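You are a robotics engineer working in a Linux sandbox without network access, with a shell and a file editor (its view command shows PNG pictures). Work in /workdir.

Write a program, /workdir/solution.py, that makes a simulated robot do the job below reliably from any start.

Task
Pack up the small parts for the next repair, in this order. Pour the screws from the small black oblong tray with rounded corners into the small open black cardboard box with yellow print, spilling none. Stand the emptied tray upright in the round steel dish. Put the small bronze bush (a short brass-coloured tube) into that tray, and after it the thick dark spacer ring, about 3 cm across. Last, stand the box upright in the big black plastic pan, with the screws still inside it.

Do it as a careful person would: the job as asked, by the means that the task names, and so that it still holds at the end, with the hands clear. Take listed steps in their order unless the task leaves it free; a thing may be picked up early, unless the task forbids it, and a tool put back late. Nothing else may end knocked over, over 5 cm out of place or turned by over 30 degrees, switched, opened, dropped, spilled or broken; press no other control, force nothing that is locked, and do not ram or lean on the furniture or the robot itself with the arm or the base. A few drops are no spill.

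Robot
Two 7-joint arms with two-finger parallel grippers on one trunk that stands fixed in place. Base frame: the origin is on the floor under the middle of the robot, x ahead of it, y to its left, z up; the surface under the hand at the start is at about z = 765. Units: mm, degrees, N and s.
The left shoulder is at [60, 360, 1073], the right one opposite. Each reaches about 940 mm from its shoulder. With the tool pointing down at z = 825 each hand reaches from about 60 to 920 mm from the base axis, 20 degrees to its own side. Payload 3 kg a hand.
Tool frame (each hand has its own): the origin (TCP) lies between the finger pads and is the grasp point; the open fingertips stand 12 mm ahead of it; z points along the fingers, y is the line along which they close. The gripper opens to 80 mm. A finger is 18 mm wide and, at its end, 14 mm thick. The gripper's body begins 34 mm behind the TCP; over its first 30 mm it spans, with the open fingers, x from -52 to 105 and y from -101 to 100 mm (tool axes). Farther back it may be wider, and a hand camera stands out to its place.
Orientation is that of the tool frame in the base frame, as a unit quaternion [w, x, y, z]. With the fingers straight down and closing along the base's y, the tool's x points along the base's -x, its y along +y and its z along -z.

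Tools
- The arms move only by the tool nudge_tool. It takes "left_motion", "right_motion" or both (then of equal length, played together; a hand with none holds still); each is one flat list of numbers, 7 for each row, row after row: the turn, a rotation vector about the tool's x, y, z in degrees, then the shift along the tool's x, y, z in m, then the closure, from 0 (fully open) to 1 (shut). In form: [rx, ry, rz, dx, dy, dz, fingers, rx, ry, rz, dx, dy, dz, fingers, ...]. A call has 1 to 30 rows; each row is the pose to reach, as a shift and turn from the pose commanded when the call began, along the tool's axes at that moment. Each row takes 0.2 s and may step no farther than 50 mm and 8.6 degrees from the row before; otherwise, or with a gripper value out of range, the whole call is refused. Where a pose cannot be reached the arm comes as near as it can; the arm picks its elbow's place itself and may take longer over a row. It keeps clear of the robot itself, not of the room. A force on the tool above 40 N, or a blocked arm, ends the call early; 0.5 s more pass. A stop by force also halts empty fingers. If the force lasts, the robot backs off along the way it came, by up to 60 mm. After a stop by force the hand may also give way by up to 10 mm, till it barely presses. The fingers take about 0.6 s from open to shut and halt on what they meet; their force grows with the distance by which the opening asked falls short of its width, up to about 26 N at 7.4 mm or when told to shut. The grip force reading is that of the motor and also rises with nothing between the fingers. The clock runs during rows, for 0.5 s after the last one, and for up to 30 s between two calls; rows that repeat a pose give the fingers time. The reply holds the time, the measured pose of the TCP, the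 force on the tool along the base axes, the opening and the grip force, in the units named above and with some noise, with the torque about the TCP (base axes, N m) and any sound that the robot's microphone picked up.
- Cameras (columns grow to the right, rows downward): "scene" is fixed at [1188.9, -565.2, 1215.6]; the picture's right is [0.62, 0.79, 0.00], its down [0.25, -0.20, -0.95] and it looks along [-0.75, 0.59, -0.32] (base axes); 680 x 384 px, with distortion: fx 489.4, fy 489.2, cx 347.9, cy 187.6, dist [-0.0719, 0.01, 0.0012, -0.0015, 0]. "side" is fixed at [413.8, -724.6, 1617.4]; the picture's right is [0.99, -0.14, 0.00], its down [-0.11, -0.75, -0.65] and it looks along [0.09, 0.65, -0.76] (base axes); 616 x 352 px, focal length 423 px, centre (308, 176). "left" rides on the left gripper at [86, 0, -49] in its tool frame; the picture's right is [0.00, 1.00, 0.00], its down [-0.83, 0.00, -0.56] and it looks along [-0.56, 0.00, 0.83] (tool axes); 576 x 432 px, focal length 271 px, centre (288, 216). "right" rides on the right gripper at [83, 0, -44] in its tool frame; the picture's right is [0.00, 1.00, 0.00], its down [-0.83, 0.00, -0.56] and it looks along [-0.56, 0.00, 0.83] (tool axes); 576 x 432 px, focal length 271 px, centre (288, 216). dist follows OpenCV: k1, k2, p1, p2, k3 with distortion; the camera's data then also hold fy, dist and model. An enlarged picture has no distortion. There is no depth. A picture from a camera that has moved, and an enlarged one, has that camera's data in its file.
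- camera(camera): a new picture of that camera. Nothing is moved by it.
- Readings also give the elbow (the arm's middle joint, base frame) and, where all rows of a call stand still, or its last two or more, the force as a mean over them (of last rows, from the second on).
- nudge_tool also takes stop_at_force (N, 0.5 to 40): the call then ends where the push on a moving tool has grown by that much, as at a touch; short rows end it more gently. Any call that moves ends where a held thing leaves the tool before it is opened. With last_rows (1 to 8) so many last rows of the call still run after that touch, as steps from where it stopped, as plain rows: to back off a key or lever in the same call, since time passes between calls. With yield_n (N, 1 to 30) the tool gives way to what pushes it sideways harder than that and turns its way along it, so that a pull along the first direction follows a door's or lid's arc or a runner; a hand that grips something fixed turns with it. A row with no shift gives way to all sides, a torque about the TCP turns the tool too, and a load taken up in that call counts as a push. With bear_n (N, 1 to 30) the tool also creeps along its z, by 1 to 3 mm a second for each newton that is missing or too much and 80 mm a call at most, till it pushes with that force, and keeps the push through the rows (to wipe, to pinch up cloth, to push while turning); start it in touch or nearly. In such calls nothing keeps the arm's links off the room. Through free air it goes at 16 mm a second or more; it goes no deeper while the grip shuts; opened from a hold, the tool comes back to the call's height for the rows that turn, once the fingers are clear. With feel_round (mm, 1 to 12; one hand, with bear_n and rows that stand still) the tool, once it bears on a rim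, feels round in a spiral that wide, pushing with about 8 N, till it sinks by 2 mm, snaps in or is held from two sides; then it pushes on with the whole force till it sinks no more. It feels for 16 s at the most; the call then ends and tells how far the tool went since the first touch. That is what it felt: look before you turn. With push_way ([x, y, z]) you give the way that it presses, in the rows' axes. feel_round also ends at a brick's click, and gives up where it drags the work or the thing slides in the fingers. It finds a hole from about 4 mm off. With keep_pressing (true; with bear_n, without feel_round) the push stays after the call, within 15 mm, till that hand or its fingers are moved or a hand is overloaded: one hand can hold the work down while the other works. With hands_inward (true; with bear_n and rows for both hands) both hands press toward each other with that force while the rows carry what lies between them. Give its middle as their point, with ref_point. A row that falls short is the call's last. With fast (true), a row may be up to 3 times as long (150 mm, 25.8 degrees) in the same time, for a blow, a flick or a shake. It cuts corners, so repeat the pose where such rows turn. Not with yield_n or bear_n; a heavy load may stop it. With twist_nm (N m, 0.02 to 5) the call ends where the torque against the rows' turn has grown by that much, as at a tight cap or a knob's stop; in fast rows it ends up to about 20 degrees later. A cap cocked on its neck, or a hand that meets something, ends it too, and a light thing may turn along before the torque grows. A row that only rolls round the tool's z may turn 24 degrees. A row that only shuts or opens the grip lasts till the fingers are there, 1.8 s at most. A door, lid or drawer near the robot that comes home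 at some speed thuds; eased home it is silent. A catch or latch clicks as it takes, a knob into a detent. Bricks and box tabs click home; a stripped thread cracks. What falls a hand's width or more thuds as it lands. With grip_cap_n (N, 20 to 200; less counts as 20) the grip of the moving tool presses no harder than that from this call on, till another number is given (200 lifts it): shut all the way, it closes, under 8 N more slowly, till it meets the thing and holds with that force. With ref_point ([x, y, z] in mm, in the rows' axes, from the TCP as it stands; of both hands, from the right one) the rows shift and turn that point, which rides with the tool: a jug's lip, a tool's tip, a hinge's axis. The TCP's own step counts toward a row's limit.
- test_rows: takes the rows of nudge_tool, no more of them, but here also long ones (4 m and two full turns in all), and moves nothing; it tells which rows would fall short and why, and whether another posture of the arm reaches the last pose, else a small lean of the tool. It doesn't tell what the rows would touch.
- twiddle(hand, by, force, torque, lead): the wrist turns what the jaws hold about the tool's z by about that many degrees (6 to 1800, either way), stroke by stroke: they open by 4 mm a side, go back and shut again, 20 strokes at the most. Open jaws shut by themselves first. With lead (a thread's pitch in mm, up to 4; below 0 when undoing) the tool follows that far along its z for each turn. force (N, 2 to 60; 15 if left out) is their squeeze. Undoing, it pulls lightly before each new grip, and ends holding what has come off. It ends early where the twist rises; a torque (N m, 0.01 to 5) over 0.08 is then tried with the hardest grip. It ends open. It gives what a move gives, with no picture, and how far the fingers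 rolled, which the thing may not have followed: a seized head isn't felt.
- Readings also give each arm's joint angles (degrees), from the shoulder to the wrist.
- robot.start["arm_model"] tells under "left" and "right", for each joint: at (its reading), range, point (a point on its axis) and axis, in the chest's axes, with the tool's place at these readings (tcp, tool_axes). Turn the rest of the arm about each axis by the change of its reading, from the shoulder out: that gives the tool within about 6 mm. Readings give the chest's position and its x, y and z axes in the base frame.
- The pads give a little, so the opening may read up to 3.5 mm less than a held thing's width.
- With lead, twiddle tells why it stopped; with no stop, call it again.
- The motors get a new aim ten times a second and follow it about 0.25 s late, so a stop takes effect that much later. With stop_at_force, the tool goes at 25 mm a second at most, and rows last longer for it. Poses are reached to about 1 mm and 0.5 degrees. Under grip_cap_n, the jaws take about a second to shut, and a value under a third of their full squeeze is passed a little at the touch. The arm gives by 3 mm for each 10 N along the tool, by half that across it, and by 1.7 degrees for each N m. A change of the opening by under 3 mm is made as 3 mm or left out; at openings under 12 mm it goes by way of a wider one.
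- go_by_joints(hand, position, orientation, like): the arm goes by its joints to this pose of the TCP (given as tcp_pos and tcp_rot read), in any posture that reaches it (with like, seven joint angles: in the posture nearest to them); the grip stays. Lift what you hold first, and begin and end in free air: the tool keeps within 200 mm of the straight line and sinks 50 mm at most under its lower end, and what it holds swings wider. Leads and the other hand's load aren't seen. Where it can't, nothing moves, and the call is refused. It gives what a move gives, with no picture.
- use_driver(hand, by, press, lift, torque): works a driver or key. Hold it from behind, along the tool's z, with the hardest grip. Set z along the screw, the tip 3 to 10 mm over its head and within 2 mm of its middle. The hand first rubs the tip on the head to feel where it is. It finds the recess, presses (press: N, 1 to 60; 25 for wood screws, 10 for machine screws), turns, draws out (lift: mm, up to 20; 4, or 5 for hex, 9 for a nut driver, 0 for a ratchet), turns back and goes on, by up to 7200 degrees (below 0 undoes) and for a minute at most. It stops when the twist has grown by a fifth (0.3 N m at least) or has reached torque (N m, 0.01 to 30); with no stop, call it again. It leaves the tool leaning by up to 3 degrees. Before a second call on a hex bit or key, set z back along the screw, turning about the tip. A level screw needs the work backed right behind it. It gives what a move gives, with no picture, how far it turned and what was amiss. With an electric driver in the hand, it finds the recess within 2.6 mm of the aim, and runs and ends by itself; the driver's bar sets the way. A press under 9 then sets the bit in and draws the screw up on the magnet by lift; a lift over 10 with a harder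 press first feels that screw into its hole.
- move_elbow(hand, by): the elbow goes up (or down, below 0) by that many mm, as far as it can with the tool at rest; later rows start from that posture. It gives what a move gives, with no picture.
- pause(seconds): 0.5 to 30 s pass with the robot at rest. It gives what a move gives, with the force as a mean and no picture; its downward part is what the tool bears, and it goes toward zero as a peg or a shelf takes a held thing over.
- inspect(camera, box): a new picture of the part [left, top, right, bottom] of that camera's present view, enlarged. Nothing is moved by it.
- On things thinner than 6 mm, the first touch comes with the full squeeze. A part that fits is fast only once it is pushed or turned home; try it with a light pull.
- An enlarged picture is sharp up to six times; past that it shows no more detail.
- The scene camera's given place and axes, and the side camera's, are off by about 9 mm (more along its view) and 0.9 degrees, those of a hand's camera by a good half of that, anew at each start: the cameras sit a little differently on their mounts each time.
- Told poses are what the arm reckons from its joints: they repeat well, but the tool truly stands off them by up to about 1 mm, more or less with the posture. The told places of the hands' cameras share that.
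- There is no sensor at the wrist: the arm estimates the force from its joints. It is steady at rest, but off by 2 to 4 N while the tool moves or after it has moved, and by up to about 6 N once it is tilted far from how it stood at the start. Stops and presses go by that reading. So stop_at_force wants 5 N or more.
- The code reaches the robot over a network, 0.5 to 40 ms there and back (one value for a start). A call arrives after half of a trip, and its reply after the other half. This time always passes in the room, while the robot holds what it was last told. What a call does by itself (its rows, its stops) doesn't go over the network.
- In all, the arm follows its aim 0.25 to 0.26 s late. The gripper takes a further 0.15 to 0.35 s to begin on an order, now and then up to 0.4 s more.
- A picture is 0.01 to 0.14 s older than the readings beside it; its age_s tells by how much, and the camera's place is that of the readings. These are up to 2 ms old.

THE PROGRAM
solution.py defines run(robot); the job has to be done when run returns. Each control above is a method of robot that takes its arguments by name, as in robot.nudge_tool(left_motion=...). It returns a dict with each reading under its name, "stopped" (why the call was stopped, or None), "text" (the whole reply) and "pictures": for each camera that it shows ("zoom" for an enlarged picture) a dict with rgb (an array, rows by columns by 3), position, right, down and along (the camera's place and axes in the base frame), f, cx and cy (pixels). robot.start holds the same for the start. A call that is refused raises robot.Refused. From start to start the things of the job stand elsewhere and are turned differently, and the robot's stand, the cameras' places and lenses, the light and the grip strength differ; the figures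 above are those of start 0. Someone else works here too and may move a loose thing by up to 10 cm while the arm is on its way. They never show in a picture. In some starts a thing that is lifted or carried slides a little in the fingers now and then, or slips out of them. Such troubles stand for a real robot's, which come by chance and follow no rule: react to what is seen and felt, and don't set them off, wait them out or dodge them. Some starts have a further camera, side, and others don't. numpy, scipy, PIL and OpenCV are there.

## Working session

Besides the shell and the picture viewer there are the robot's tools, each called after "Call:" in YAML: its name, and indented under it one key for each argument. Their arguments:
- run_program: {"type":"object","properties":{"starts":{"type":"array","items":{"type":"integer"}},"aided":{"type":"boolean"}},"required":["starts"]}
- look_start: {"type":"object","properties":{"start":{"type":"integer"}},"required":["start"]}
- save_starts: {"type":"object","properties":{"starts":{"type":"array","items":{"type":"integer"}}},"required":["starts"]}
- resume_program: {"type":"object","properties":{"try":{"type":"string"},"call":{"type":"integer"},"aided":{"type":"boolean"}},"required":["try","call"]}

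Start 0 reads:
clock: 0.0
left_tcp_pos: [466.1, 281.3, 1097.9]
left_tcp_rot: [0.0, 0.0, 1.0, 0.0]
left_force: [0.0, 0.0, 0.0]
left_moment: [0.0, 0.0, 0.0]
left_opening: 79.9
left_finger_force: 0.2
left_joint angles: [4.4, -24.8, 6.0, 139.9, 2.7, 64.7, 8.6]
left_elbow: [2.0, 356.2, 1394.1]
right_tcp_pos: [620.4, -78.1, 1133.2]
right_tcp_rot: [0.0, 0.0, 1.0, 0.0]
right_force: [0.0, 0.0, 0.0]
right_moment: [0.0, 0.0, 0.0]
right_opening: 79.9
right_finger_force: 0.1
right_joint angles: [21.9, 12.3, 5.4, 93.4, -1.2, 74.3, 27.5]
right_elbow: [194.0, -298.1, 1363.9]
chest position: [0.1, 0.0, 1072.9]
chest axes: [[1.0, -0.0002, 0.0], [0.0002, 1.0, 0.0], [0.0, 0.0, 1.0]]
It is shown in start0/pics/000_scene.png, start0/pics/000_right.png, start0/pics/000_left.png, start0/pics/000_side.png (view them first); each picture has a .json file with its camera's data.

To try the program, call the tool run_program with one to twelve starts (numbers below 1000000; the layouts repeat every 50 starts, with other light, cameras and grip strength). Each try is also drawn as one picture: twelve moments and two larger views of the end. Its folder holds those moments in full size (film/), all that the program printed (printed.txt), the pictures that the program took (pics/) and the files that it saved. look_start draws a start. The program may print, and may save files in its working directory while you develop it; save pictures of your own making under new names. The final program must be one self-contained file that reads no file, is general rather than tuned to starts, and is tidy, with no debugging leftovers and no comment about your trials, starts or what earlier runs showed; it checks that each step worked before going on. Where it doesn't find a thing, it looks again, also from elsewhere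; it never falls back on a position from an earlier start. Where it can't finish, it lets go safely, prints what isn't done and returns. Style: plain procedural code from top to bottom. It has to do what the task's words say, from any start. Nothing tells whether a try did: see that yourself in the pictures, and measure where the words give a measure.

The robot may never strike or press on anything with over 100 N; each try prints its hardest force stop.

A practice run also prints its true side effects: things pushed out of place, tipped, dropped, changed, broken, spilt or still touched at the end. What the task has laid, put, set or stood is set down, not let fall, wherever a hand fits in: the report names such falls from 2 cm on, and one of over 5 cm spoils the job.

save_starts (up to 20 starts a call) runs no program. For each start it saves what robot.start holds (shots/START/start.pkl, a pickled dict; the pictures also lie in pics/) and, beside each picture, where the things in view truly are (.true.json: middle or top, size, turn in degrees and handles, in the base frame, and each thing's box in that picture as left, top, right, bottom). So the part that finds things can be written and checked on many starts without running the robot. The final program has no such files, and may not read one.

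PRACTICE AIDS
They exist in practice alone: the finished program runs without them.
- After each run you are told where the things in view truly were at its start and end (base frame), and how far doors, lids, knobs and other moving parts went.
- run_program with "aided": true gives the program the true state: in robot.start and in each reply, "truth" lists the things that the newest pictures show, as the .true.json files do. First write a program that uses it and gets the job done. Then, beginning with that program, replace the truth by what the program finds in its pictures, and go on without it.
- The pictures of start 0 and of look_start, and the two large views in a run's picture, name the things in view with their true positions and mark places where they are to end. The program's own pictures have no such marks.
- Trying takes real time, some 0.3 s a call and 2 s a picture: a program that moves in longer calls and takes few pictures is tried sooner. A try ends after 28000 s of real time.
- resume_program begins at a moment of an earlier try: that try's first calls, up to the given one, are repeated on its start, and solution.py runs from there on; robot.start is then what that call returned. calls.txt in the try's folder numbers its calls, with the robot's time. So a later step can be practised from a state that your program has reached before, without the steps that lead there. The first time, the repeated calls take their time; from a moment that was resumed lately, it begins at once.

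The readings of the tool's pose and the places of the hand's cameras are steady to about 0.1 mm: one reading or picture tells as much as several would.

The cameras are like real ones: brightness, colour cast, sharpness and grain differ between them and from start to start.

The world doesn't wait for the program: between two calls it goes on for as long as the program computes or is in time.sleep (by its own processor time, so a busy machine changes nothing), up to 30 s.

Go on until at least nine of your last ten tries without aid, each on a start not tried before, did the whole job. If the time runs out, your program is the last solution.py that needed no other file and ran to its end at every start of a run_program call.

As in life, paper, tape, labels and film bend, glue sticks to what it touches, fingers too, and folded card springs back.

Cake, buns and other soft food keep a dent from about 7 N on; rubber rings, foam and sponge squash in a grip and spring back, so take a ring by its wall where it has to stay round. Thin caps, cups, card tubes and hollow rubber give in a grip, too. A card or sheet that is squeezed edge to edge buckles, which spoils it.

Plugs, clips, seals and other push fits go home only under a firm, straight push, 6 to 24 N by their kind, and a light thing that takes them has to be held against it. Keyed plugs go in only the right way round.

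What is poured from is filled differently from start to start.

```bash
cd /workdir; ls -laR . | head -50; nproc; free -g; python3 -c "import cv2, scipy, numpy; print(cv2.__version__, scipy.__version__, numpy.__version__)"; pip list 2>/dev/null
```

```text
.:
total 16
drwxr-xr-x  4 agent agent 4096 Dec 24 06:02 .
drwxr-xr-x 22 root  root  4096 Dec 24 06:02 ..
drwxr-xr-x  2 agent agent 4096 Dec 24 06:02 pics
drwxr-xr-x  3 agent agent 4096 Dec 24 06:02 start0

./pics:
total 8
drwxr-xr-x 2 agent agent 4096 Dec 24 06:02 .
drwxr-xr-x 4 agent agent 4096 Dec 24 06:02 ..

./start0:
total 12
drwxr-xr-x 3 agent agent 4096 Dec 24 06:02 .
drwxr-xr-x 4 agent agent 4096 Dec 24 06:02 ..
drwxr-xr-x 2 agent agent 4096 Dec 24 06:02 pics

./start0/pics:
total 1556
drwxr-xr-x 2 agent agent   4096 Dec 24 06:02 .
drwxr-xr-x 3 agent agent   4096 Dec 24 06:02 ..
-rw-r--r-- 1 agent agent    195 Jan  1  1970 000_left.json
-rw-r--r-- 1 agent agent 413608 Jan  1  1970 000_left.png
-rw-r--r-- 1 agent agent    194 Jan  1  1970 000_right.json
-rw-r--r-- 1 agent agent 381287 Jan  1  1970 000_right.png
-rw-r--r-- 1 agent agent    274 Jan  1  1970 000_scene.json
-rw-r--r-- 1 agent agent 376403 Jan  1  1970 000_scene.png
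-rw-r--r-- 1 agent agent    196 Jan  1  1970 000_side.json
-rw-r--r-- 1 agent agent 392635 Jan  1  1970 000_side.png
2
               total        used        free      shared  buff/cache   available
Mem:               3           0           3           0           0           3
Swap:              0           0           0
4.12.0 1.16.1 2.3.5
```

View /workdir/start0/pics/000_scene.png

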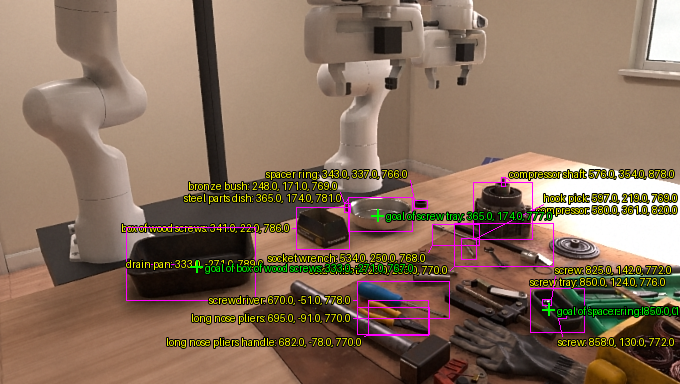

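View /workdir/start0/pics/000_right.png

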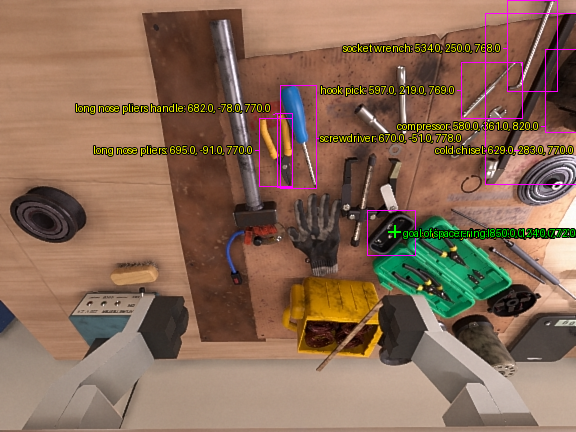

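View /workdir/start0/pics/000_left.png

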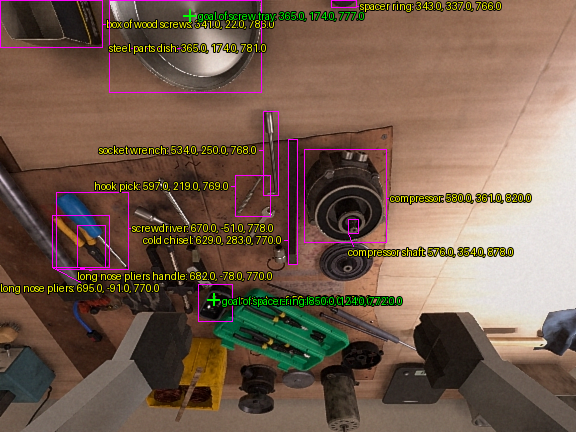

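View /workdir/start0/pics/000_side.png

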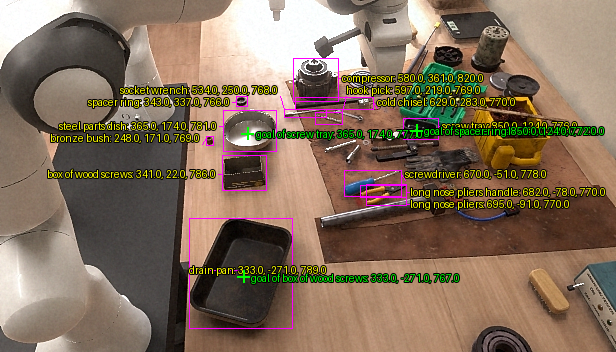

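Call:
save_starts:
  starts: [0,1,2,3,4,5,6,7,8,9,10,11,12,13,14,15,16,17,18,19]

```text
shots/0: start.pkl, pics/000_scene.true.json, pics/000_right.true.json, pics/000_left.true.json, pics/000_side.true.json
shots/1: start.pkl, pics/000_scene.true.json, pics/000_right.true.json, pics/000_left.true.json, pics/000_side.true.json
shots/2: start.pkl, pics/000_scene.true.json, pics/000_right.true.json, pics/000_left.true.json, pics/000_side.true.json
shots/3: start.pkl, pics/000_scene.true.json, pics/000_right.true.json, pics/000_left.true.json, pics/000_side.true.json
shots/4: start.pkl, pics/000_scene.true.json, pics/000_right.true.json, pics/000_left.true.json, pics/000_side.true.json
shots/5: start.pkl, pics/000_scene.true.json, pics/000_right.true.json, pics/000_left.true.json, pics/000_side.true.json
shots/6: start.pkl, pics/000_scene.true.json, pics/000_right.true.json, pics/000_left.true.json, pics/000_side.true.json
shots/7: start.pkl, pics/000_scene.true.json, pics/000_right.true.json, pics/000_left.true.json, pics/000_side.true.json
shots/8: start.pkl, pics/000_scene.true.json, pics/000_right.true.json, pics/000_left.true.json, pics/000_side.true.json
shots/9: start.pkl, pics/000_scene.true.json, pics/000_right.true.json, pics/000_left.true.json, pics/000_side.true.json
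shots/10: start.pkl, pics/000_scene.true.json, pics/000_right.true.json, pics/000_left.true.json, pics/000_side.true.json
shots/11: start.pkl, pics/000_scene.true.json, pics/000_right.true.json, pics/000_left.true.json, pics/000_side.true.json
shots/12: start.pkl, pics/000_scene.true.json, pics/000_right.true.json, pics/000_left.true.json, pics/000_side.true.json
shots/13: start.pkl, pics/000_scene.true.json, pics/000_right.true.json, pics/000_left.true.json, pics/000_side.true.json
shots/14: start.pkl, pics/000_scene.true.json, pics/000_right.true.json, pics/000_left.true.json, pics/000_side.true.json
shots/15: start.pkl, pics/000_scene.true.json, pics/000_right.true.json, pics/000_left.true.json, pics/000_side.true.json
shots/16: start.pkl, pics/000_scene.true.json, pics/000_right.true.json, pics/000_left.true.json, pics/000_side.true.json
shots/17: start.pkl, pics/000_scene.true.json, pics/000_right.true.json, pics/000_left.true.json, pics/000_side.true.json
shots/18: start.pkl, pics/000_scene.true.json, pics/000_right.true.json, pics/000_left.true.json, pics/000_side.true.json
shots/19: start.pkl, pics/000_scene.true.json, pics/000_right.true.json, pics/000_left.true.json, pics/000_side.true.json
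```

```bash
cd /workdir; cat start0/pics/*.json; ls -R shots | head -40
```

```text
{"position": [380.6, 281.5, 1148.2], "right": [0.0003, 1.0, -0.0003], "down": [0.8266, -0.0001, 0.5627], "along": [0.5627, -0.0004, -0.8266], "f": 270.9, "cx": 288.0, "cy": 216.0, "age_s": 0.033}{"position": [537.7, -78.6, 1177.9], "right": [-0.0014, 1.0, -0.0006], "down": [0.8264, 0.0015, 0.5631], "along": [0.5631, 0.0002, -0.8264], "f": 270.9, "cx": 288.0, "cy": 216.0, "age_s": 0.039}{"position": [1188.9, -565.2, 1215.6], "right": [0.6177, 0.7864, 0.0], "down": [0.2492, -0.1957, -0.9485], "along": [-0.7459, 0.5858, -0.3168], "f": 489.4, "cx": 347.9, "cy": 187.6, "fy": 489.2, "dist": [-0.0719, 0.01, 0.0012, -0.0015, 0], "model": "radial", "age_s": 0.032}{"position": [413.8, -724.6, 1617.4], "right": [0.9903, -0.139, 0.0], "down": [-0.1055, -0.7511, -0.6517], "along": [0.0906, 0.6453, -0.7585], "f": 423.3, "cx": 308.0, "cy": 176.0, "age_s": 0.043}shots:
0
1
10
11
12
13
14
15
16
17
18
19
2
3
4
5
6
7
8
9

shots/0:
pics
start.pkl

shots/0/pics:
000_left.json
000_left.png
000_left.true.json
000_right.json
000_right.png
000_right.true.json
000_scene.json
000_scene.png
000_scene.true.json
000_side.json
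000_side.png
000_side.true.json
```

Call:
save_starts:
  starts: [20,21,22,23,24,25,26,27,28,29,30,31,32,33,34,35,36,37,38,39]

```text
shots/20: start.pkl, pics/000_scene.true.json, pics/000_right.true.json, pics/000_left.true.json, pics/000_side.true.json
shots/21: start.pkl, pics/000_scene.true.json, pics/000_right.true.json, pics/000_left.true.json, pics/000_side.true.json
shots/22: start.pkl, pics/000_scene.true.json, pics/000_right.true.json, pics/000_left.true.json, pics/000_side.true.json
shots/23: start.pkl, pics/000_scene.true.json, pics/000_right.true.json, pics/000_left.true.json, pics/000_side.true.json
shots/24: start.pkl, pics/000_scene.true.json, pics/000_right.true.json, pics/000_left.true.json, pics/000_side.true.json
shots/25: start.pkl, pics/000_scene.true.json, pics/000_right.true.json, pics/000_left.true.json, pics/000_side.true.json
shots/26: start.pkl, pics/000_scene.true.json, pics/000_right.true.json, pics/000_left.true.json, pics/000_side.true.json
shots/27: start.pkl, pics/000_scene.true.json, pics/000_right.true.json, pics/000_left.true.json, pics/000_side.true.json
shots/28: start.pkl, pics/000_scene.true.json, pics/000_right.true.json, pics/000_left.true.json, pics/000_side.true.json
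shots/29: start.pkl, pics/000_scene.true.json, pics/000_right.true.json, pics/000_left.true.json, pics/000_side.true.json
shots/30: start.pkl, pics/000_scene.true.json, pics/000_right.true.json, pics/000_left.true.json, pics/000_side.true.json
shots/31: start.pkl, pics/000_scene.true.json, pics/000_right.true.json, pics/000_left.true.json, pics/000_side.true.json
shots/32: start.pkl, pics/000_scene.true.json, pics/000_right.true.json, pics/000_left.true.json, pics/000_side.true.json
shots/33: start.pkl, pics/000_scene.true.json, pics/000_right.true.json, pics/000_left.true.json, pics/000_side.true.json
shots/34: start.pkl, pics/000_scene.true.json, pics/000_right.true.json, pics/000_left.true.json, pics/000_side.true.json
shots/35: start.pkl, pics/000_scene.true.json, pics/000_right.true.json, pics/000_left.true.json, pics/000_side.true.json
shots/36: start.pkl, pics/000_scene.true.json, pics/000_right.true.json, pics/000_left.true.json, pics/000_side.true.json
shots/37: start.pkl, pics/000_scene.true.json, pics/000_right.true.json, pics/000_left.true.json, pics/000_side.true.json
shots/38: start.pkl, pics/000_scene.true.json, pics/000_right.true.json, pics/000_left.true.json, pics/000_side.true.json
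shots/39: start.pkl, pics/000_scene.true.json, pics/000_right.true.json, pics/000_left.true.json, pics/000_side.true.json
```

```bash
cd /workdir; cat shots/0/pics/000_side.true.json; echo; python3 -c "
import pickle
d=pickle.load(open('shots/0/start.pkl','rb'))
for k,v in d.items():
    if k!='pictures': print(k, ':', v)
for k,v in d['pictures'].items(): print(k, {a:(b if a!='rgb' else b.shape) for a,b in v.items()})
"
```

```text
{"time_s": 0.0, "things": [{"name": "screw tray", "centre": [850.0, 124.0, 776.0], "size": [94.0, 46.0, 22.0], "yaw": -28.0, "tilt": 0, "foot_top_z": [765.0, 787.0], "box": [403, 118, 438, 139]}, {"name": "box of wood screws", "centre": [341.0, 22.0, 786.0], "size": [112.0, 72.0, 52.0], "yaw": 1.0, "tilt": 0, "foot_top_z": [760.0, 812.0], "box": [222, 155, 266, 190]}, {"name": "screw", "centre": [825.0, 142.0, 772.0], "size": [15.0, 9.0, 8.0], "yaw": 76.0, "tilt": 9, "foot_top_z": [767.0, 777.0]}, {"name": "screw", "centre": [858.0, 130.0, 772.0], "size": [15.0, 9.0, 8.0], "yaw": 146.0, "tilt": 9, "foot_top_z": [767.0, 777.0]}, {"name": "steel parts dish", "centre": [365.0, 174.0, 781.0], "size": [150.0, 146.0, 42.0], "yaw": 0.0, "tilt": 0, "foot_top_z": [760.0, 802.0], "box": [223, 110, 276, 151]}, {"name": "bronze bush", "centre": [248.0, 171.0, 769.0], "size": [18.0, 18.0, 18.0], "yaw": -121.0, "tilt": 0, "foot_top_z": [760.0, 778.0], "box": [206, 136, 213, 145]}, {"name": "spacer ring", "centre": [343.0, 337.0, 766.0], "size": [34.0, 34.0, 12.0], "yaw": -99.0, "tilt": 0, "foot_top_z": [760.0, 772.0], "box": [236, 96, 247, 106]}, {"name": "drain pan", "centre": [333.0, -271.0, 789.0], "size": [220.0, 160.0, 58.0], "yaw": 67.0, "tilt": 0, "foot_top_z": [760.0, 818.0], "box": [189, 218, 292, 328]}, {"name": "compressor shaft", "centre": [576.0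, 354.0, 878.0], "moves": "turns", "axis": [0.0, 0.0, 1.0], "pivot": [576.0, 354.0, 875.0], "now": -0.0, "shut_open": [0.0, 360.0]}, {"name": "compressor", "centre": [580.0, 361.0, 820.0], "size": [118.0, 143.0, 110.0], "yaw": -90.0, "tilt": 0, "foot_top_z": [765.0, 875.0], "box": [293, 58, 338, 101]}, {"name": "socket wrench", "centre": [534.0, 250.0, 768.0], "size": [127.0, 20.0, 12.0], "yaw": 4.0, "tilt": 0, "foot_top_z": [762.0, 774.0], "box": [284, 109, 326, 117]}, {"name": "screwdriver", "centre": [670.0, -51.0, 778.0], "size": [157.0, 26.0, 26.0], "yaw": 17.0, "tilt": 0, "foot_top_z": [765.0, 791.0], "box": [344, 170, 401, 196]}, {"name": "cold chisel", "centre": [629.0, 283.0, 770.0], "size": [242.0, 16.0, 11.0], "yaw": 1.0, "tilt": 0, "foot_top_z": [765.0, 776.0], "box": [295, 97, 373, 109]}, {"name": "hook pick", "centre": [597.0, 219.0, 769.0], "size": [89.0, 16.0, 9.0], "yaw": -32.0, "tilt": 0, "foot_top_z": [765.0, 774.0], "box": [315, 112, 342, 124]}, {"name": "long nose pliers handle", "centre": [682.0, -78.0, 770.0], "moves": "turns", "axis": [0.0, 0.0, -1.0], "pivot": [715.0, -79.0, 770.0], "now": 0.0, "shut_open": [0.0, 32.0], "box": [360, 185, 406, 197]}, {"name": "long nose pliers", "centre": [695.0, -91.0, 770.0], "size": [121.0, 30.0, 10.0], "yaw": 14.0, "tilt": 0, "foot_top_z": [765.0, 775.0], "box": [366, 184, 406, 205]}]}
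stopped : None
text : clock: 0.0
left_tcp_pos: [466.1, 281.3, 1097.9]
left_tcp_rot: [0.0, 0.0, 1.0, 0.0]
left_force: [0.0, 0.0, 0.0]
left_moment: [0.0, 0.0, 0.0]
left_opening: 79.9
left_finger_force: 0.2
left_joint angles: [4.4, -24.8, 6.0, 139.9, 2.7, 64.7, 8.6]
left_elbow: [2.0, 356.2, 1394.1]
right_tcp_pos: [620.4, -78.1, 1133.2]
right_tcp_rot: [0.0, 0.0, 1.0, 0.0]
right_force: [0.0, 0.0, 0.0]
right_moment: [0.0, 0.0, 0.0]
right_opening: 79.9
right_finger_force: 0.1
right_joint angles: [21.9, 12.3, 5.4, 93.4, -1.2, 74.3, 27.5]
right_elbow: [194.0, -298.1, 1363.9]
chest position: [0.1, 0.0, 1072.9]
chest axes: [[1.0, -0.0002, 0.0], [0.0002, 1.0, 0.0], [0.0, 0.0, 1.0]]
clock : 0.0
left_tcp_pos : [466.1, 281.3, 1097.9]
left_tcp_rot : [0.0, 0.0, 1.0, 0.0]
left_force : [0.0, 0.0, 0.0]
left_moment : [0.0, 0.0, 0.0]
left_opening : 79.9
left_finger_force : 0.2
left_joint angles : [4.4, -24.8, 6.0, 139.9, 2.7, 64.7, 8.6]
left_elbow : [2.0, 356.2, 1394.1]
right_tcp_pos : [620.4, -78.1, 1133.2]
right_tcp_rot : [0.0, 0.0, 1.0, 0.0]
right_force : [0.0, 0.0, 0.0]
right_moment : [0.0, 0.0, 0.0]
right_opening : 79.9
right_finger_force : 0.1
right_joint angles : [21.9, 12.3, 5.4, 93.4, -1.2, 74.3, 27.5]
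right_elbow : [194.0, -298.1, 1363.9]
chest position : [0.1, 0.0, 1072.9]
chest axes : [[1.0, -0.0002, 0.0], [0.0002, 1.0, 0.0], [0.0, 0.0, 1.0]]
arm_model : {'left': {'at': [4.37, -24.78, 5.97, 139.94, 2.75, 64.75, 8.58], 'range': [[-164.0, 164.0], [-99.0, 99.0], [-164.0, 164.0], [6.0, 174.0], [-164.0, 164.0], [-33.0, 179.0], [-209.0, 119.0]], 'point': [[60.0, 360.0, 0.0], [60.0, 360.0, 0.0], [-72.1, 370.1, 286.9], [1.5, 355.9, 321.3], [379.1, 294.6, 232.0], [379.1, 294.6, 232.0], [466.1, 281.5, 125.0]], 'axis': [[0.0, 0.0, -1.0], [0.0762, 0.9971, 0.0], [0.418, -0.032, -0.9079], [0.17, 0.9845, 0.0436], [-0.8942, 0.1355, 0.4266], [0.1499, 0.9887, 0.0002], [0.0, -0.0002, 1.0]], 'slides': [False, False, False, False, False, False, False], 'tcp': [466.1, 281.5, 25.0], 'tool_axes': [[-1.0, 0.0006, 0.0], [0.0006, 1.0, 0.0002], [0.0, 0.0002, -1.0]]}, 'right': {'at': [21.87, 12.25, 5.45, 93.44, -1.22, 74.34, 27.46], 'range': [[-164.0, 164.0], [-99.0, 99.0], [-164.0, 164.0], [6.0, 174.0], [-164.0, 164.0], [-33.0, 179.0], [-209.0, 119.0]], 'point': [[60.0, -360.0, 0.0], [60.0, -360.0, 0.0], [122.2, -335.0, 308.8], [193.8, -297.9, 291.4], [542.3, -118.3, 267.3], [542.3, -118.3, 267.3], [620.4, -77.6, 160.3]], 'axis': [[0.0, 0.0, 1.0], [-0.3725, 0.928, 0.0], [0.197, 0.0791, 0.9772], [-0.4569, 0.8893, 0.0201], [0.8541, 0.4449, -0.2696], [-0.4621, 0.8869, -0.0004], [0.0006, -0.0001, -1.0]], 'slides': [False, False, False, False, False, False, False], 'tcp': [620.4, -77.7, 60.3], 'tool_axes': [[-1.0, -0.001, -0.0006], [-0.001, 1.0, -0.0001], [0.0006, -0.0001, -1.0]]}}
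scene {'position': array([1188.9, -565.2, 1215.6]), 'right': array([0.6177, 0.7864, 0.    ]), 'down': array([ 0.2492, -0.1957, -0.9485]), 'along': array([-0.7459,  0.5858, -0.3168]), 'f': 489.4, 'cx': 347.9, 'cy': 187.6, 'fy': 489.2, 'dist': array([-0.0719,  0.01  ,  0.0012, -0.0015,  0.    ]), 'model': 'radial', 'age_s': 0.032, 'rgb': (384, 680, 3)}
right {'position': array([ 537.7,  -78.6, 1177.9]), 'right': array([-1.4e-03,  1.0e+00, -6.0e-04]), 'down': array([0.8264, 0.0015, 0.5631]), 'along': array([ 5.631e-01,  2.000e-04, -8.264e-01]), 'f': 270.9, 'cx': 288.0, 'cy': 216.0, 'age_s': 0.039, 'rgb': (432, 576, 3)}
left {'position': array([ 380.6,  281.5, 1148.2]), 'right': array([ 3.e-04,  1.e+00, -3.e-04]), 'down': array([ 8.266e-01, -1.000e-04,  5.627e-01]), 'along': array([ 5.627e-01, -4.000e-04, -8.266e-01]), 'f': 270.9, 'cx': 288.0, 'cy': 216.0, 'age_s': 0.033, 'rgb': (432, 576, 3)}
side {'position': array([ 413.8, -724.6, 1617.4]), 'right': array([ 0.9903, -0.139 ,  0.    ]), 'down': array([-0.1055, -0.7511, -0.6517]), 'along': array([ 0.0906,  0.6453, -0.7585]), 'f': 423.3, 'cx': 308.0, 'cy': 176.0, 'age_s': 0.043, 'rgb': (352, 616, 3)}
```

Call:
save_starts:
  starts: [40,41,42,43,44,45,46,47,48,49,50,51,52,53,54,55,56,57,58,59]

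```text
shots/40: start.pkl, pics/000_scene.true.json, pics/000_right.true.json, pics/000_left.true.json, pics/000_side.true.json
shots/41: start.pkl, pics/000_scene.true.json, pics/000_right.true.json, pics/000_left.true.json, pics/000_side.true.json
shots/42: start.pkl, pics/000_scene.true.json, pics/000_right.true.json, pics/000_left.true.json, pics/000_side.true.json
shots/43: start.pkl, pics/000_scene.true.json, pics/000_right.true.json, pics/000_left.true.json, pics/000_side.true.json
shots/44: start.pkl, pics/000_scene.true.json, pics/000_right.true.json, pics/000_left.true.json, pics/000_side.true.json
shots/45: start.pkl, pics/000_scene.true.json, pics/000_right.true.json, pics/000_left.true.json, pics/000_side.true.json
shots/46: start.pkl, pics/000_scene.true.json, pics/000_right.true.json, pics/000_left.true.json, pics/000_side.true.json
shots/47: start.pkl, pics/000_scene.true.json, pics/000_right.true.json, pics/000_left.true.json, pics/000_side.true.json
shots/48: start.pkl, pics/000_scene.true.json, pics/000_right.true.json, pics/000_left.true.json, pics/000_side.true.json
shots/49: start.pkl, pics/000_scene.true.json, pics/000_right.true.json, pics/000_left.true.json, pics/000_side.true.json
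shots/50: start.pkl, pics/000_scene.true.json, pics/000_right.true.json, pics/000_left.true.json, pics/000_side.true.json
shots/51: start.pkl, pics/000_scene.true.json, pics/000_right.true.json, pics/000_left.true.json, pics/000_side.true.json
shots/52: start.pkl, pics/000_scene.true.json, pics/000_right.true.json, pics/000_left.true.json, pics/000_side.true.json
shots/53: start.pkl, pics/000_scene.true.json, pics/000_right.true.json, pics/000_left.true.json, pics/000_side.true.json
shots/54: start.pkl, pics/000_scene.true.json, pics/000_right.true.json, pics/000_left.true.json, pics/000_side.true.json
shots/55: start.pkl, pics/000_scene.true.json, pics/000_right.true.json, pics/000_left.true.json, pics/000_side.true.json
shots/56: start.pkl, pics/000_scene.true.json, pics/000_right.true.json, pics/000_left.true.json, pics/000_side.true.json
shots/57: start.pkl, pics/000_scene.true.json, pics/000_right.true.json, pics/000_left.true.json, pics/000_side.true.json
shots/58: start.pkl, pics/000_scene.true.json, pics/000_right.true.json, pics/000_left.true.json, pics/000_side.true.json
shots/59: start.pkl, pics/000_scene.true.json, pics/000_right.true.json, pics/000_left.true.json, pics/000_side.true.json
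```

```bash
cd /workdir; mkdir -p dev; cat > dev/ls_truth.py <<'E'
import json,glob,pickle,os
names=['screw tray','box of wood screws','steel parts dish','bronze bush','spacer ring','drain pan']
for s in range(60):
    if not os.path.exists(f'shots/{s}'): continue
    T={}
    for f in glob.glob(f'shots/{s}/pics/*.true.json'):
        for t in json.load(open(f))['things']:
            T.setdefault(t['name'],t)
    d=pickle.load(open(f'shots/{s}/start.pkl','rb'))
    print(s,' | '.join(('%4d %4d %4d %4d'%(*T[n]['centre'][:2],T[n]['foot_top_z'][0],T[n]['yaw']) if n in T else '-'*19) for n in names), list(d['pictures'])[3:])
E
python3 dev/ls_truth.py
```

```text
0  850  124  765  -28 |  341   22  760    1 |  365  174  760    0 |  248  171  760 -121 |  343  337  760  -99 |  333 -271  760   67 ['side']
1  900   74  765  -28 |  415  -93  760  -37 |  330  154  760   33 |  269  -29  760   63 |  378  474  760  -35 |  461 -406  760  -45 ['side']
2  850   74  765  -28 |  251  -52  760    7 |  374  113  760 -179 |  391 -184  760  -46 |  248  114  760  -70 |  320 -346  760 -153 ['side']
3  900  -26  765  -28 |  496 -105  760  -78 |  345   96  760   68 |  368 -121  760  -65 |  404  237  760  158 |  326 -361  760   94 ['side']
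4  850   24  765  -28 |  424  -97  760 -180 |  360  100  760  -90 |  332  -89  760 -131 |  419  410  760  136 |  350 -407  760   14 ['side']
5  900   74  765  -28 |  412  -12  760   88 |  337  204  760 -177 |  401 -174  760  -13 |  328  333  760  161 |  445 -390  760 -150 ['side']
6  900   74  765  -28 |  483  -30  760  -16 |  397  129  760   11 |  400  260  760  107 |  481  334  760   90 |  318 -234  760   93 ['side']
7  850   24  765  -28 |  383  -37  760   62 |  276  186  760   94 |  220 -179  760   94 |  442  411  760  -67 |  344 -411  760   99 ['side']
8  900   74  765  -28 |  334  -89  760  -43 |  389   96  760 -116 |  477 -117  760  -26 |  432  509  760  -89 |  415 -390  760  -99 ['side']
9  900   24  765  -28 |  510 -114  760 -105 |  321  159  760  -90 |  383 -107  760  119 |  485  365  760   31 |  361 -503  760   85 ['side']
10  900   74  765  -28 |  411  -96  760 -169 |  353  155  760   52 |  484  110  760 -103 |  373  488  760 -152 |  386 -429  760  158 ['side']
11  900  -26  765  -28 |  421 -147  760   42 |  339   60  760   36 |  330 -134  760 -147 |  287  279  760  -19 |  395 -425  760  -21 ['side']
12  900  -26  765  -28 |  427 -111  760  116 |  390   56  760  -99 |  276 -271  760   37 |  402  426  760    9 |  364 -479  760   66 ['side']
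13  850  124  765  -28 |  411  -94  760   80 |  364  234  760    0 |  256   80  760  106 |  368  416  760  -91 |  367 -313  760 -168 ['side']
14  900  -26  765  -28 |  306 -164  760   24 |  418  250  760  169 |  423  -45  760  143 |  279  226  760   99 |  425 -488  760   -8 ['side']
15  850  -76  765  -28 |  402 -205  760  162 |  303   24  760  -84 |  240 -227  760   10 |  445  252  760 -155 |  392 -541  760  -88 ['side']
16  900  174  765  -28 |  424   76  760 -158 |  324  245  760   97 |  376  -23  760   39 |  338  382  760 -144 |  361 -343  760   48 ['side']
17  850   24  765  -28 |  276 -118  760   11 |  432   34  760  169 |  225  208  760   74 |  381  474  760   85 |  369 -464  760 -155 ['side']
18  850  -76  765  -28 |  308 -227  760  -57 |  275   52  760   83 |  458 -179  760  -23 |  240  232  760 -125 |  411 -544  760   32 ['side']
19  900   74  765  -28 |  351 -209  760  -96 |  330  152  760  155 |  332 -125  760    2 |  297  408  760  123 |  459 -431  760  123 ['side']
20  850   24  765  -28 |  290 -303  760 -164 |  322  114  760  167 |  295  -56  760   49 |  391  282  760   59 |  317 -497  760 -175 ['side']
21  900   24  765  -28 |  378 -131  760 -166 |  374  111  760  -18 |  501   91  760   37 |  454  378  760   15 |  368 -457  760   27 ['side']
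22  900   24  765  -28 |  368 -230  760   45 |  319   95  760   -1 |  404   -5  760  -99 |  490  340  760 -175 |  430 -482  760  -28 ['side']
23  900  124  765  -28 |  393  -34  760  -73 |  390  207  760 -168 |  277   74  760    0 |  384  530  760  -46 |  349 -243  760 -163 ['side']
24  900   74  765  -28 |  348  -33  760  -67 |  336  309  760   93 |  272  186  760   -3 |  511  362  760   67 |  462 -377  760   15 ['side']
25  850   24  765  -28 |  436  -62  760  -82 |  331  139  760   39 |  300 -148  760   -6 |  279  304  760   37 |  395 -505  760 -146 ['side']
26  900   74  765  -28 |  397  -86  760  104 |  400  120  760 -168 |  278  191  760  -27 |  281  316  760   92 |  490 -450  760  133 ['side']
27  900   74  765  -28 |  448  -44  760  -21 |  365  124  760  151 |  292  -84  760   41 |  305  273  760  109 |  326 -363  760   80 ['side']
28  900   74  765  -28 |  454  -53  760 -144 |  365  299  760  -52 |  266 -152  760 -155 |  508  379  760   35 |  348 -313  760   73 ['side']
29  900   74  765  -28 |  472 -186  760   85 |  345  151  760 -146 |  264 -145  760  -83 |  390  387  760  -17 |  348 -439  760   21 ['side']
30  850   74  765  -28 |  305 -129  760 -155 |  360  172  760  168 |  274  -48  760  -79 |  423  387  760  115 |  320 -293  760    7 ['side']
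31  900   74  765  -28 |  514  -35  760   66 |  311  190  760  178 |  432 -123  760 -128 |  320  491  760   87 |  350 -432  760 -115 ['side']
32  900   74  765  -28 |  347 -106  760  -84 |  348   68  760  -11 |  380 -196  760   16 |  396  255  760   92 |  416 -340  760   13 ['side']
33  850   24  765  -28 |  369 -111  760  138 |  305   90  760   82 |  237 -124  760  -88 |  322  292  760   48 |  351 -345  760   39 ['side']
34  850   24  765  -28 |  373 -181  760 -175 |  312  172  760 -104 |  414   -6  760  170 |  297  418  760 -119 |  337 -443  760   61 ['side']
35  850   24  765  -28 |  276  -13  760 -122 |  365  192  760    5 |  325 -115  760  -23 |  330  319  760  137 |  333 -457  760   65 ['side']
36  900   74  765  -28 |  442 -128  760  -65 |  373  156  760   36 |  341  -44  760  122 |  474  385  760    4 |  395 -352  760  -53 ['side']
37  850   24  765  -28 |  438 -161  760  -86 |  349   57  760   65 |  301 -164  760  102 |  332  347  760  136 |  318 -410  760   70 ['side']
38  900   24  765  -28 |  507  -70  760    2 |  390  139  760  -95 |  318  -21  760 -103 |  268  156  760   96 |  359 -479  760    8 ['side']
39  850   24  765  -28 |  405  -82  760    1 |  298  113  760   98 |  337   -1  760  113 |  273  301  760  132 |  305 -450  760   40 ['side']
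40  900  174  765  -28 |  419  -38  760  177 |  460  169  760    5 |  268   70  760   33 |  288  521  760  116 |  351 -318  760   97 ['side']
41  850   74  765  -28 |  386 -159  760 -161 |  419    6  760  -86 |  307  -76  760   41 |  301  305  760    2 |  377 -358  760   90 ['side']
42  900   74  765  -28 |  398 -224  760 -118 |  384  172  760   86 |  481 -118  760  147 |  409  313  760   66 |  345 -431  760   11 ['side']
43  850   24  765  -28 |  405 -130  760  -90 |  427   29  760   98 |  394  164  760 -101 |  423  380  760   25 |  353 -297  760    6 ['side']
44  850   24  765  -28 |  267 -175  760  -79 |  298   91  760   -6 |  311  -54  760   -5 |  385  374  760   19 |  312 -496  760  -88 ['side']
45  850  124  765  -28 |  385  -77  760   66 |  327  143  760  -20 |  245  -30  760    6 |  311  272  760   93 |  438 -372  760   91 ['side']
46  850   24  765  -28 |  321 -131  760  157 |  303  158  760 -120 |  456   -8  760 -128 |  361  373  760  172 |  341 -433  760 -149 ['side']
47  900   74  765  -28 |  470  -56  760  -83 |  342  165  760  -20 |  410   41  760  -64 |  297  464  760  -62 |  413 -373  760  -26 ['side']
48  850  124  765  -28 |  419 -167  760   76 |  352  208  760   35 |  222  -40  760   68 |  294  394  760   84 |  430 -407  760   14 ['side']
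49  900  124  765  -28 |  487  -48  760    3 |  361  354  760 -129 |  280  108  760  125 |  465  549  760   47 |  508 -382  760   32 ['side']
50  850  124  765  -28 |  341   22  760    1 |  365  174  760    0 |  248  171  760 -121 |  343  337  760  -99 |  333 -271  760   67 ['side']
51  900   74  765  -28 |  415  -93  760  -37 |  330  154  760   33 |  269  -29  760   63 |  378  474  760  -35 |  461 -406  760  -45 ['side']
52  850   74  765  -28 |  251  -52  760    8 |  374  113  760 -179 |  391 -184  760  -45 |  248  114  760  -70 |  320 -346  760 -153 ['side']
53  900  -26  765  -28 |  496 -105  760  -78 |  345   96  760   68 |  368 -121  760  -65 |  404  237  760  158 |  326 -361  760   94 ['side']
54  850   24  765  -28 |  424  -97  760 -180 |  360  100  760  -90 |  332  -89  760 -131 |  419  410  760  136 |  350 -407  760   14 ['side']
55  900   74  765  -28 |  412  -12  760   88 |  337  204  760 -177 |  401 -174  760  -13 |  328  333  760  161 |  445 -390  760 -150 ['side']
56  900   74  765  -28 |  483  -30  760  -16 |  397  129  760   11 |  400  260  760  107 |  481  334  760   90 |  318 -234  760   93 ['side']
57  850   24  765  -28 |  383  -37  760   62 |  276  186  760   94 |  220 -179  760   94 |  442  411  760  -67 |  344 -411  760   99 ['side']
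58  900   74  765  -28 |  334  -89  760  -43 |  389   96  760 -116 |  477 -117  760  -26 |  432  509  760  -89 |  415 -390  760  -99 ['side']
59  900   24  765  -28 |  510 -114  760 -105 |  321  159  760  -90 |  383 -107  760  118 |  485  365  760   31 |  361 -503  760   85 ['side']
```

```bash
cd /workdir; cat > dev/mont.py <<'E'
import sys,cv2,numpy as np
def mont(files,cols,out,scale=1.0):
    ims=[cv2.imread(f) if isinstance(f,str) else f for f in files]
    h=max(i.shape[0] for i in ims); w=max(i.shape[1] for i in ims)
    rows=(len(ims)+cols-1)//cols
    M=np.zeros((rows*h,cols*w,3),np.uint8)
    for k,i in enumerate(ims):
        M[k//cols*h:k//cols*h+i.shape[0],k%cols*w:k%cols*w+i.shape[1]]=i
    if scale!=1: M=cv2.resize(M,None,fx=scale,fy=scale,interpolation=cv2.INTER_AREA if scale<1 else cv2.INTER_CUBIC)
    cv2.imwrite(out,M)
if __name__=='__main__':
    mont(sys.argv[4:],int(sys.argv[2]),sys.argv[1],float(sys.argv[3]))
E
python3 dev/mont.py /tmp/a.png 2 1 shots/{1,3,9,15}/pics/000_scene.png; python3 dev/mont.py /tmp/b.png 2 1 shots/{1,3}/pics/000_{left,right}.png; python3 -c "
import pickle
for s in range(12):
    d=pickle.load(open(f'shots/{s}/start.pkl','rb'))
    print(s,d['left_tcp_pos'],d['left_tcp_rot'],d['right_tcp_pos'],d['chest position'],{k:(v['rgb'].shape[:2],v['f'],v['position'].tolist()) for k,v in d['pictures'].items()})
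"
```

```text
0 [466.1, 281.3, 1097.9] [0.0, 0.0, 1.0, 0.0] [620.4, -78.1, 1133.2] [0.1, 0.0, 1072.9] {'scene': ((384, 680), 489.4, [1188.9, -565.2, 1215.6]), 'right': ((432, 576), 270.9, [537.7, -78.6, 1177.9]), 'left': ((432, 576), 270.9, [380.6, 281.5, 1148.2]), 'side': ((352, 616), 423.3, [413.8, -724.6, 1617.4])}
1 [562.2, 288.4, 1187.2] [0.0, 0.0, 1.0, 0.0] [543.0, -149.0, 1108.6] [-0.0, -0.1, 1073.1] {'scene': ((384, 680), 464.3, [1227.2, -662.3, 1327.6]), 'right': ((432, 576), 270.9, [456.8, -149.7, 1158.1]), 'left': ((432, 576), 270.9, [476.4, 288.2, 1237.4]), 'side': ((352, 616), 362.3, [1143.1, 505.4, 1593.7])}
2 [499.9, 170.2, 1125.4] [0.0, 0.002, 1.0, 0.0] [601.3, -296.6, 1167.1] [-0.0, 0.1, 1072.9] {'scene': ((384, 680), 442.7, [472.0, 681.8, 1488.3]), 'right': ((432, 576), 270.9, [515.5, -295.3, 1216.4]), 'left': ((432, 576), 270.9, [413.6, 170.6, 1175.7]), 'side': ((352, 616), 428.3, [427.4, -961.3, 1488.7])}
3 [550.5, 151.2, 1133.3] [0.001, 0.0, 1.0, 0.0] [590.7, -373.6, 1145.9] [-0.0, -0.0, 1072.9] {'scene': ((384, 680), 489.4, [174.8, -1198.1, 1612.7]), 'right': ((432, 576), 270.9, [504.1, -374.2, 1195.2]), 'left': ((432, 576), 270.9, [464.6, 151.0, 1183.2]), 'side': ((352, 616), 409.5, [1047.8, 532.6, 1444.4])}
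4 [593.7, 165.9, 1184.2] [0.0, 0.0, 1.0, 0.0] [632.4, -257.1, 1154.3] [0.0, 0.2, 1072.9] {'scene': ((384, 680), 489.4, [628.0, -1157.6, 1719.9]), 'right': ((432, 576), 270.9, [546.9, -256.6, 1203.6]), 'left': ((432, 576), 270.9, [507.8, 165.9, 1234.4]), 'side': ((352, 616), 420.5, [1004.7, 617.9, 1529.5])}
5 [600.3, 328.9, 1097.7] [0.0, 0.001, 1.0, 0.0] [604.4, -254.6, 1159.4] [-0.0, -0.1, 1073.0] {'scene': ((384, 680), 468.3, [1030.7, 781.4, 1229.7]), 'right': ((432, 576), 270.9, [518.8, -253.9, 1208.6]), 'left': ((432, 576), 270.9, [514.0, 329.5, 1148.3]), 'side': ((352, 616), 345.3, [1283.0, -66.4, 1679.2])}
6 [463.2, 242.5, 1163.3] [-0.001, 0.0, 1.0, 0.0] [556.7, -157.1, 1188.2] [-0.1, -0.1, 1073.2] {'scene': ((384, 680), 489.4, [828.9, -826.9, 1346.6]), 'right': ((432, 576), 270.9, [471.8, -156.9, 1237.5]), 'left': ((432, 576), 270.9, [377.5, 242.7, 1213.6]), 'side': ((352, 616), 418.7, [43.2, 700.3, 1443.8])}
7 [613.4, 273.9, 1138.9] [0.0, 0.001, 1.0, 0.0] [512.9, -255.3, 1154.9] [-0.0, 0.0, 1073.3] {'scene': ((384, 680), 452.6, [973.9, 669.8, 1348.3]), 'right': ((432, 576), 270.9, [426.9, -254.7, 1204.1]), 'left': ((432, 576), 270.9, [527.3, 274.1, 1188.8]), 'side': ((352, 616), 386.7, [967.4, -448.3, 1692.4])}
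8 [626.7, 300.8, 1154.0] [0.0, 0.0, 1.0, 0.001] [506.2, -166.0, 1119.8] [0.0, -0.1, 1073.1] {'scene': ((384, 680), 408.3, [1263.3, -265.4, 1651.0]), 'right': ((432, 576), 270.9, [420.1, -166.5, 1169.0]), 'left': ((432, 576), 270.9, [541.0, 300.9, 1204.1]), 'side': ((352, 616), 354.2, [216.9, -815.0, 1537.4])}
9 [625.3, 254.5, 1119.7] [0.0, 0.0, 1.0, 0.0] [471.7, -263.8, 1102.9] [-0.0, -0.1, 1072.8] {'scene': ((384, 680), 472.1, [1180.9, -610.7, 1583.0]), 'right': ((432, 576), 270.9, [385.7, -264.7, 1152.4]), 'left': ((432, 576), 270.9, [539.7, 254.5, 1170.2]), 'side': ((352, 616), 404.5, [422.0, 695.0, 1581.4])}
10 [523.5, 208.0, 1098.0] [-0.001, 0.0, 1.0, 0.0] [621.0, -150.2, 1150.8] [0.1, 0.2, 1073.2] {'scene': ((384, 680), 376.1, [299.4, -887.8, 1572.9]), 'right': ((432, 576), 270.9, [534.1, -150.0, 1200.1]), 'left': ((432, 576), 270.9, [437.7, 207.6, 1148.4]), 'side': ((352, 616), 430.8, [1089.5, 697.9, 1573.7])}
11 [587.6, 200.7, 1161.2] [0.0, 0.0, 1.0, 0.0] [552.3, -378.4, 1114.0] [-0.1, -0.1, 1072.9] {'scene': ((384, 680), 472.3, [1256.6, 579.6, 1230.4]), 'right': ((432, 576), 270.9, [466.7, -378.7, 1163.1]), 'left': ((432, 576), 270.9, [501.9, 201.0, 1211.5]), 'side': ((352, 616), 352.4, [1223.9, -224.3, 1751.8])}
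```

View /tmp/a.png

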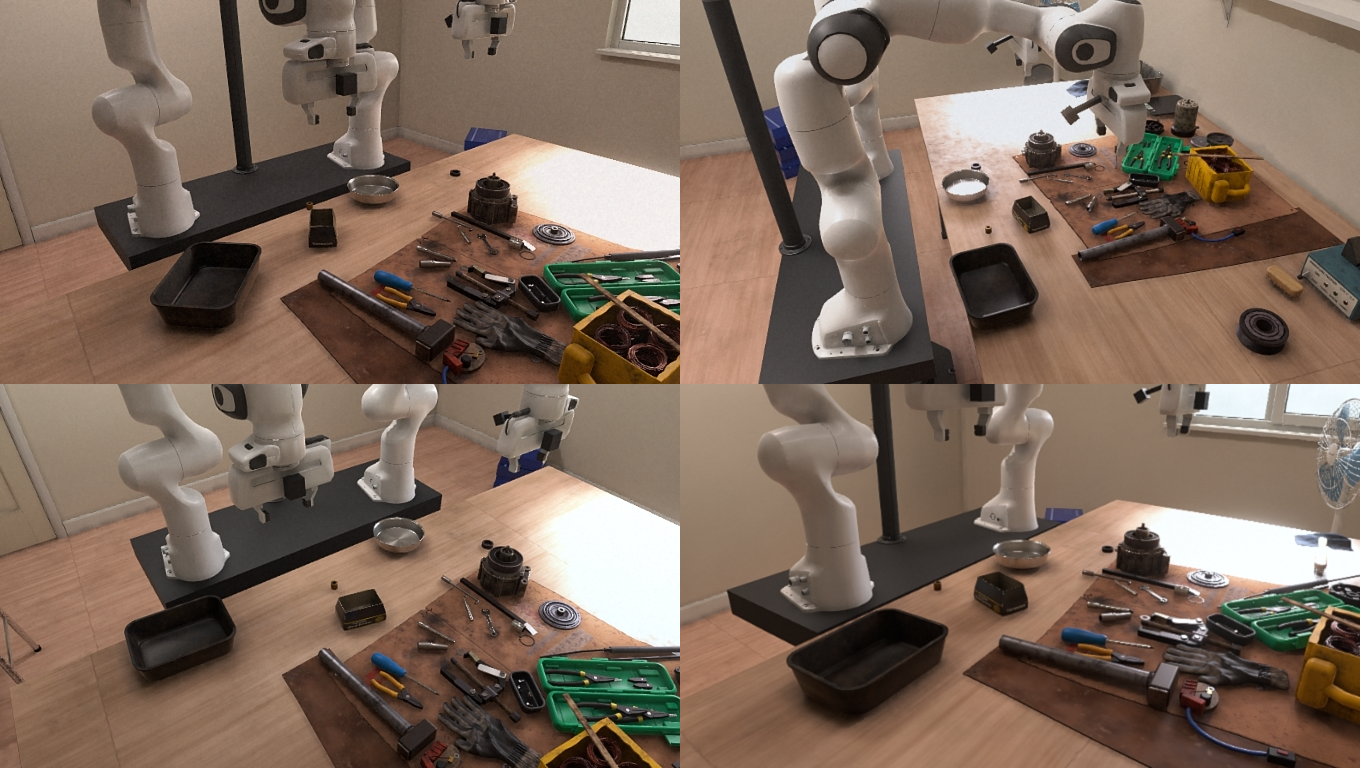

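View /tmp/b.png

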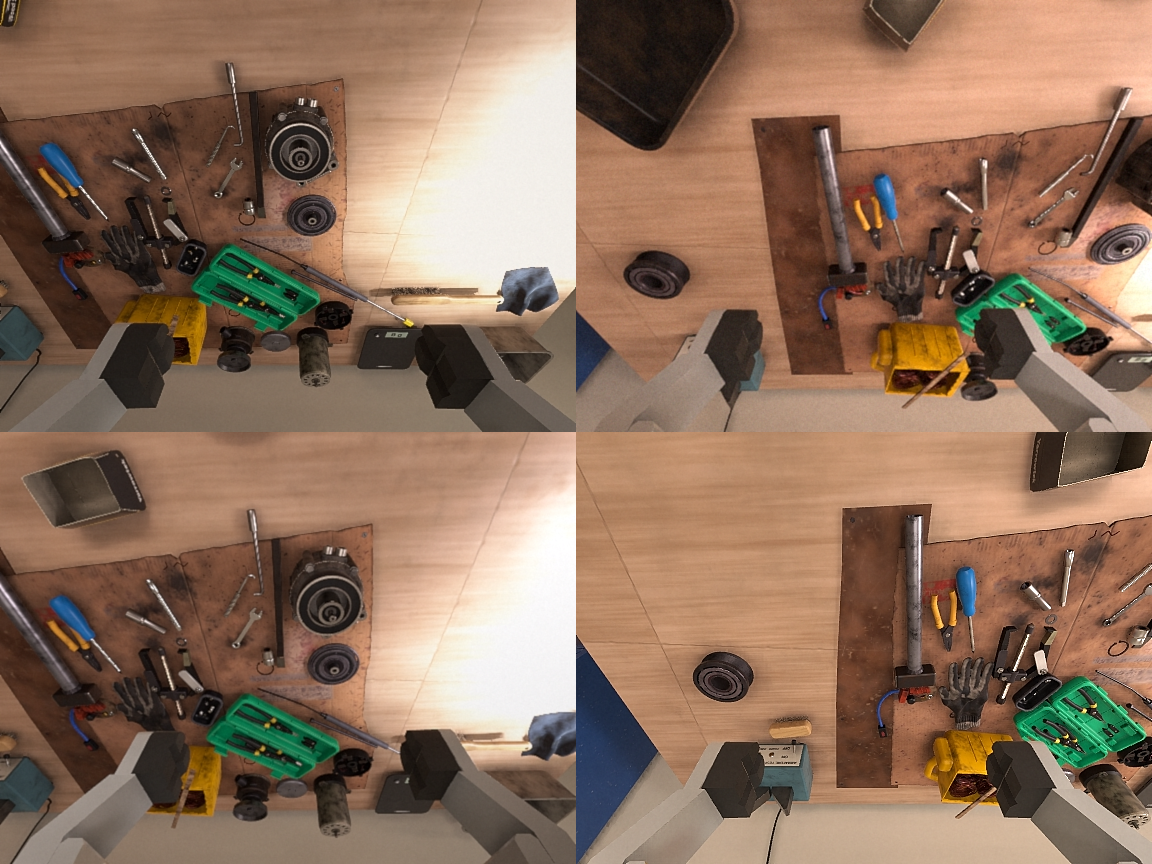

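```bash
cd /workdir; cat > dev/lib0.py <<'E'
import numpy as np, cv2, pickle
from scipy.spatial.transform import Rotation as Rot
S={}
def pose(side):
    r=S['last']; w,x,y,z=r[side+'_tcp_rot']
    return np.array(r[side+'_tcp_pos'],float), Rot.from_quat([x,y,z,w]).as_matrix()
def quat(R):
    x,y,z,w=Rot.from_matrix(R).as_quat(); return [float(w),float(x),float(y),float(z)]
def tool(heading,lean=0.0):
    # heading: way the camera looks (tool -x); lean>0 tips tool z toward heading
    return Rot.from_euler('z',heading,degrees=True).as_matrix()@Rot.from_euler('y',180-lean,degrees=True).as_matrix()
def rows_to(side,path,grip,step=40,turn=7.5):
    p0,R0=pose(side); rows=[]; p,R=p0,R0
    for p1,R1 in path:
        p1=np.array(p1,float)
        rv=Rot.from_matrix(R.T@R1).as_rotvec()
        n=int(max(1,np.ceil(np.linalg.norm(p1-p)/step),np.ceil(np.degrees(np.linalg.norm(rv))/turn)))
        for k in range(1,n+1):
            rows.append((p+(p1-p)*k/n,R@Rot.from_rotvec(rv*k/n).as_matrix()))
        p,R=p1,R1
    return rows
def flat(side,rows,grip):
    p0,R0=pose(side); out=[]
    for p,R in rows:
        out+=list(Rot.from_matrix(R0.T@R).as_rotvec(degrees=True))+list(R0.T@(p-p0)/1000)+[grip]
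    return [float(v) for v in out]
def move(side,p,R,grip=0,step=40,turn=7.5,**kw):
    rows=rows_to(side,[(p,R)],grip,step,turn)
    for i in range(0,len(rows),30):
        r=S['robot'].nudge_tool(**{side+'_motion':flat(side,rows[i:i+30],grip)},**kw); S['last']=r
        if r['stopped']: print('stopped',r['stopped']); break
    return r
def truth(r):
    return {t['name']:t for t in r['truth']} if isinstance(r['truth'],list) else r['truth']
E
cat dev/lib0.py > solution.py; cat >> solution.py <<'E'
def run(robot):
    S['robot']=robot; S['last']=robot.start
    print(type(robot.start['truth']), robot.start['truth'])
    r=move('right',[450,-350,1130],tool(0))
    print(r.keys()); print(r['text']); print(list(r['pictures']))
    tray=np.array([850,124,776.])
    def shot(side,c=None,half=48):
        r=robot.camera(camera=side); P=r['pictures'][side]
        if c is not None:
            d=np.array(c)-P['position']; u=P['cx']+P['f']*d@P['right']/(d@P['along']); v=P['cy']+P['f']*d@P['down']/(d@P['along'])
            z=robot.inspect(camera=side,box=[int(u-half),int(v-half*.75),int(u+half),int(v+half*.75)])
            print(z['text']); print({k:(v if k!='rgb' else v.shape) for k,v in z['pictures']['zoom'].items()})
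    move('left',[760,170,960],tool(-28)); shot('left',tray,100)
    move('left',[770,165,880],tool(-28)); shot('left',tray,120)
    move('left',[800,150,930],tool(-28,15)); shot('left',tray,100)
    move('left',[600,200,1000],tool(0,0))
    for c,h in (([341,22,790],130),([365,174,780],150),([248,171,770],40),([343,337,766],50)):
        move('left',[c[0]+0,c[1],930],tool(0,-20)); shot('left',c,h)
        move('left',[c[0]+70,c[1],930],tool(0,-34)); shot('left',c,h)
    move('left',[450,300,1000],tool(0,0))
    move('right',[400,-271,1000],tool(0,-34)); shot('right',[333,-271,790],180)
    r=robot.camera(camera='scene')
    r=robot.camera(camera='side')
E
```

```text
(no output)
```

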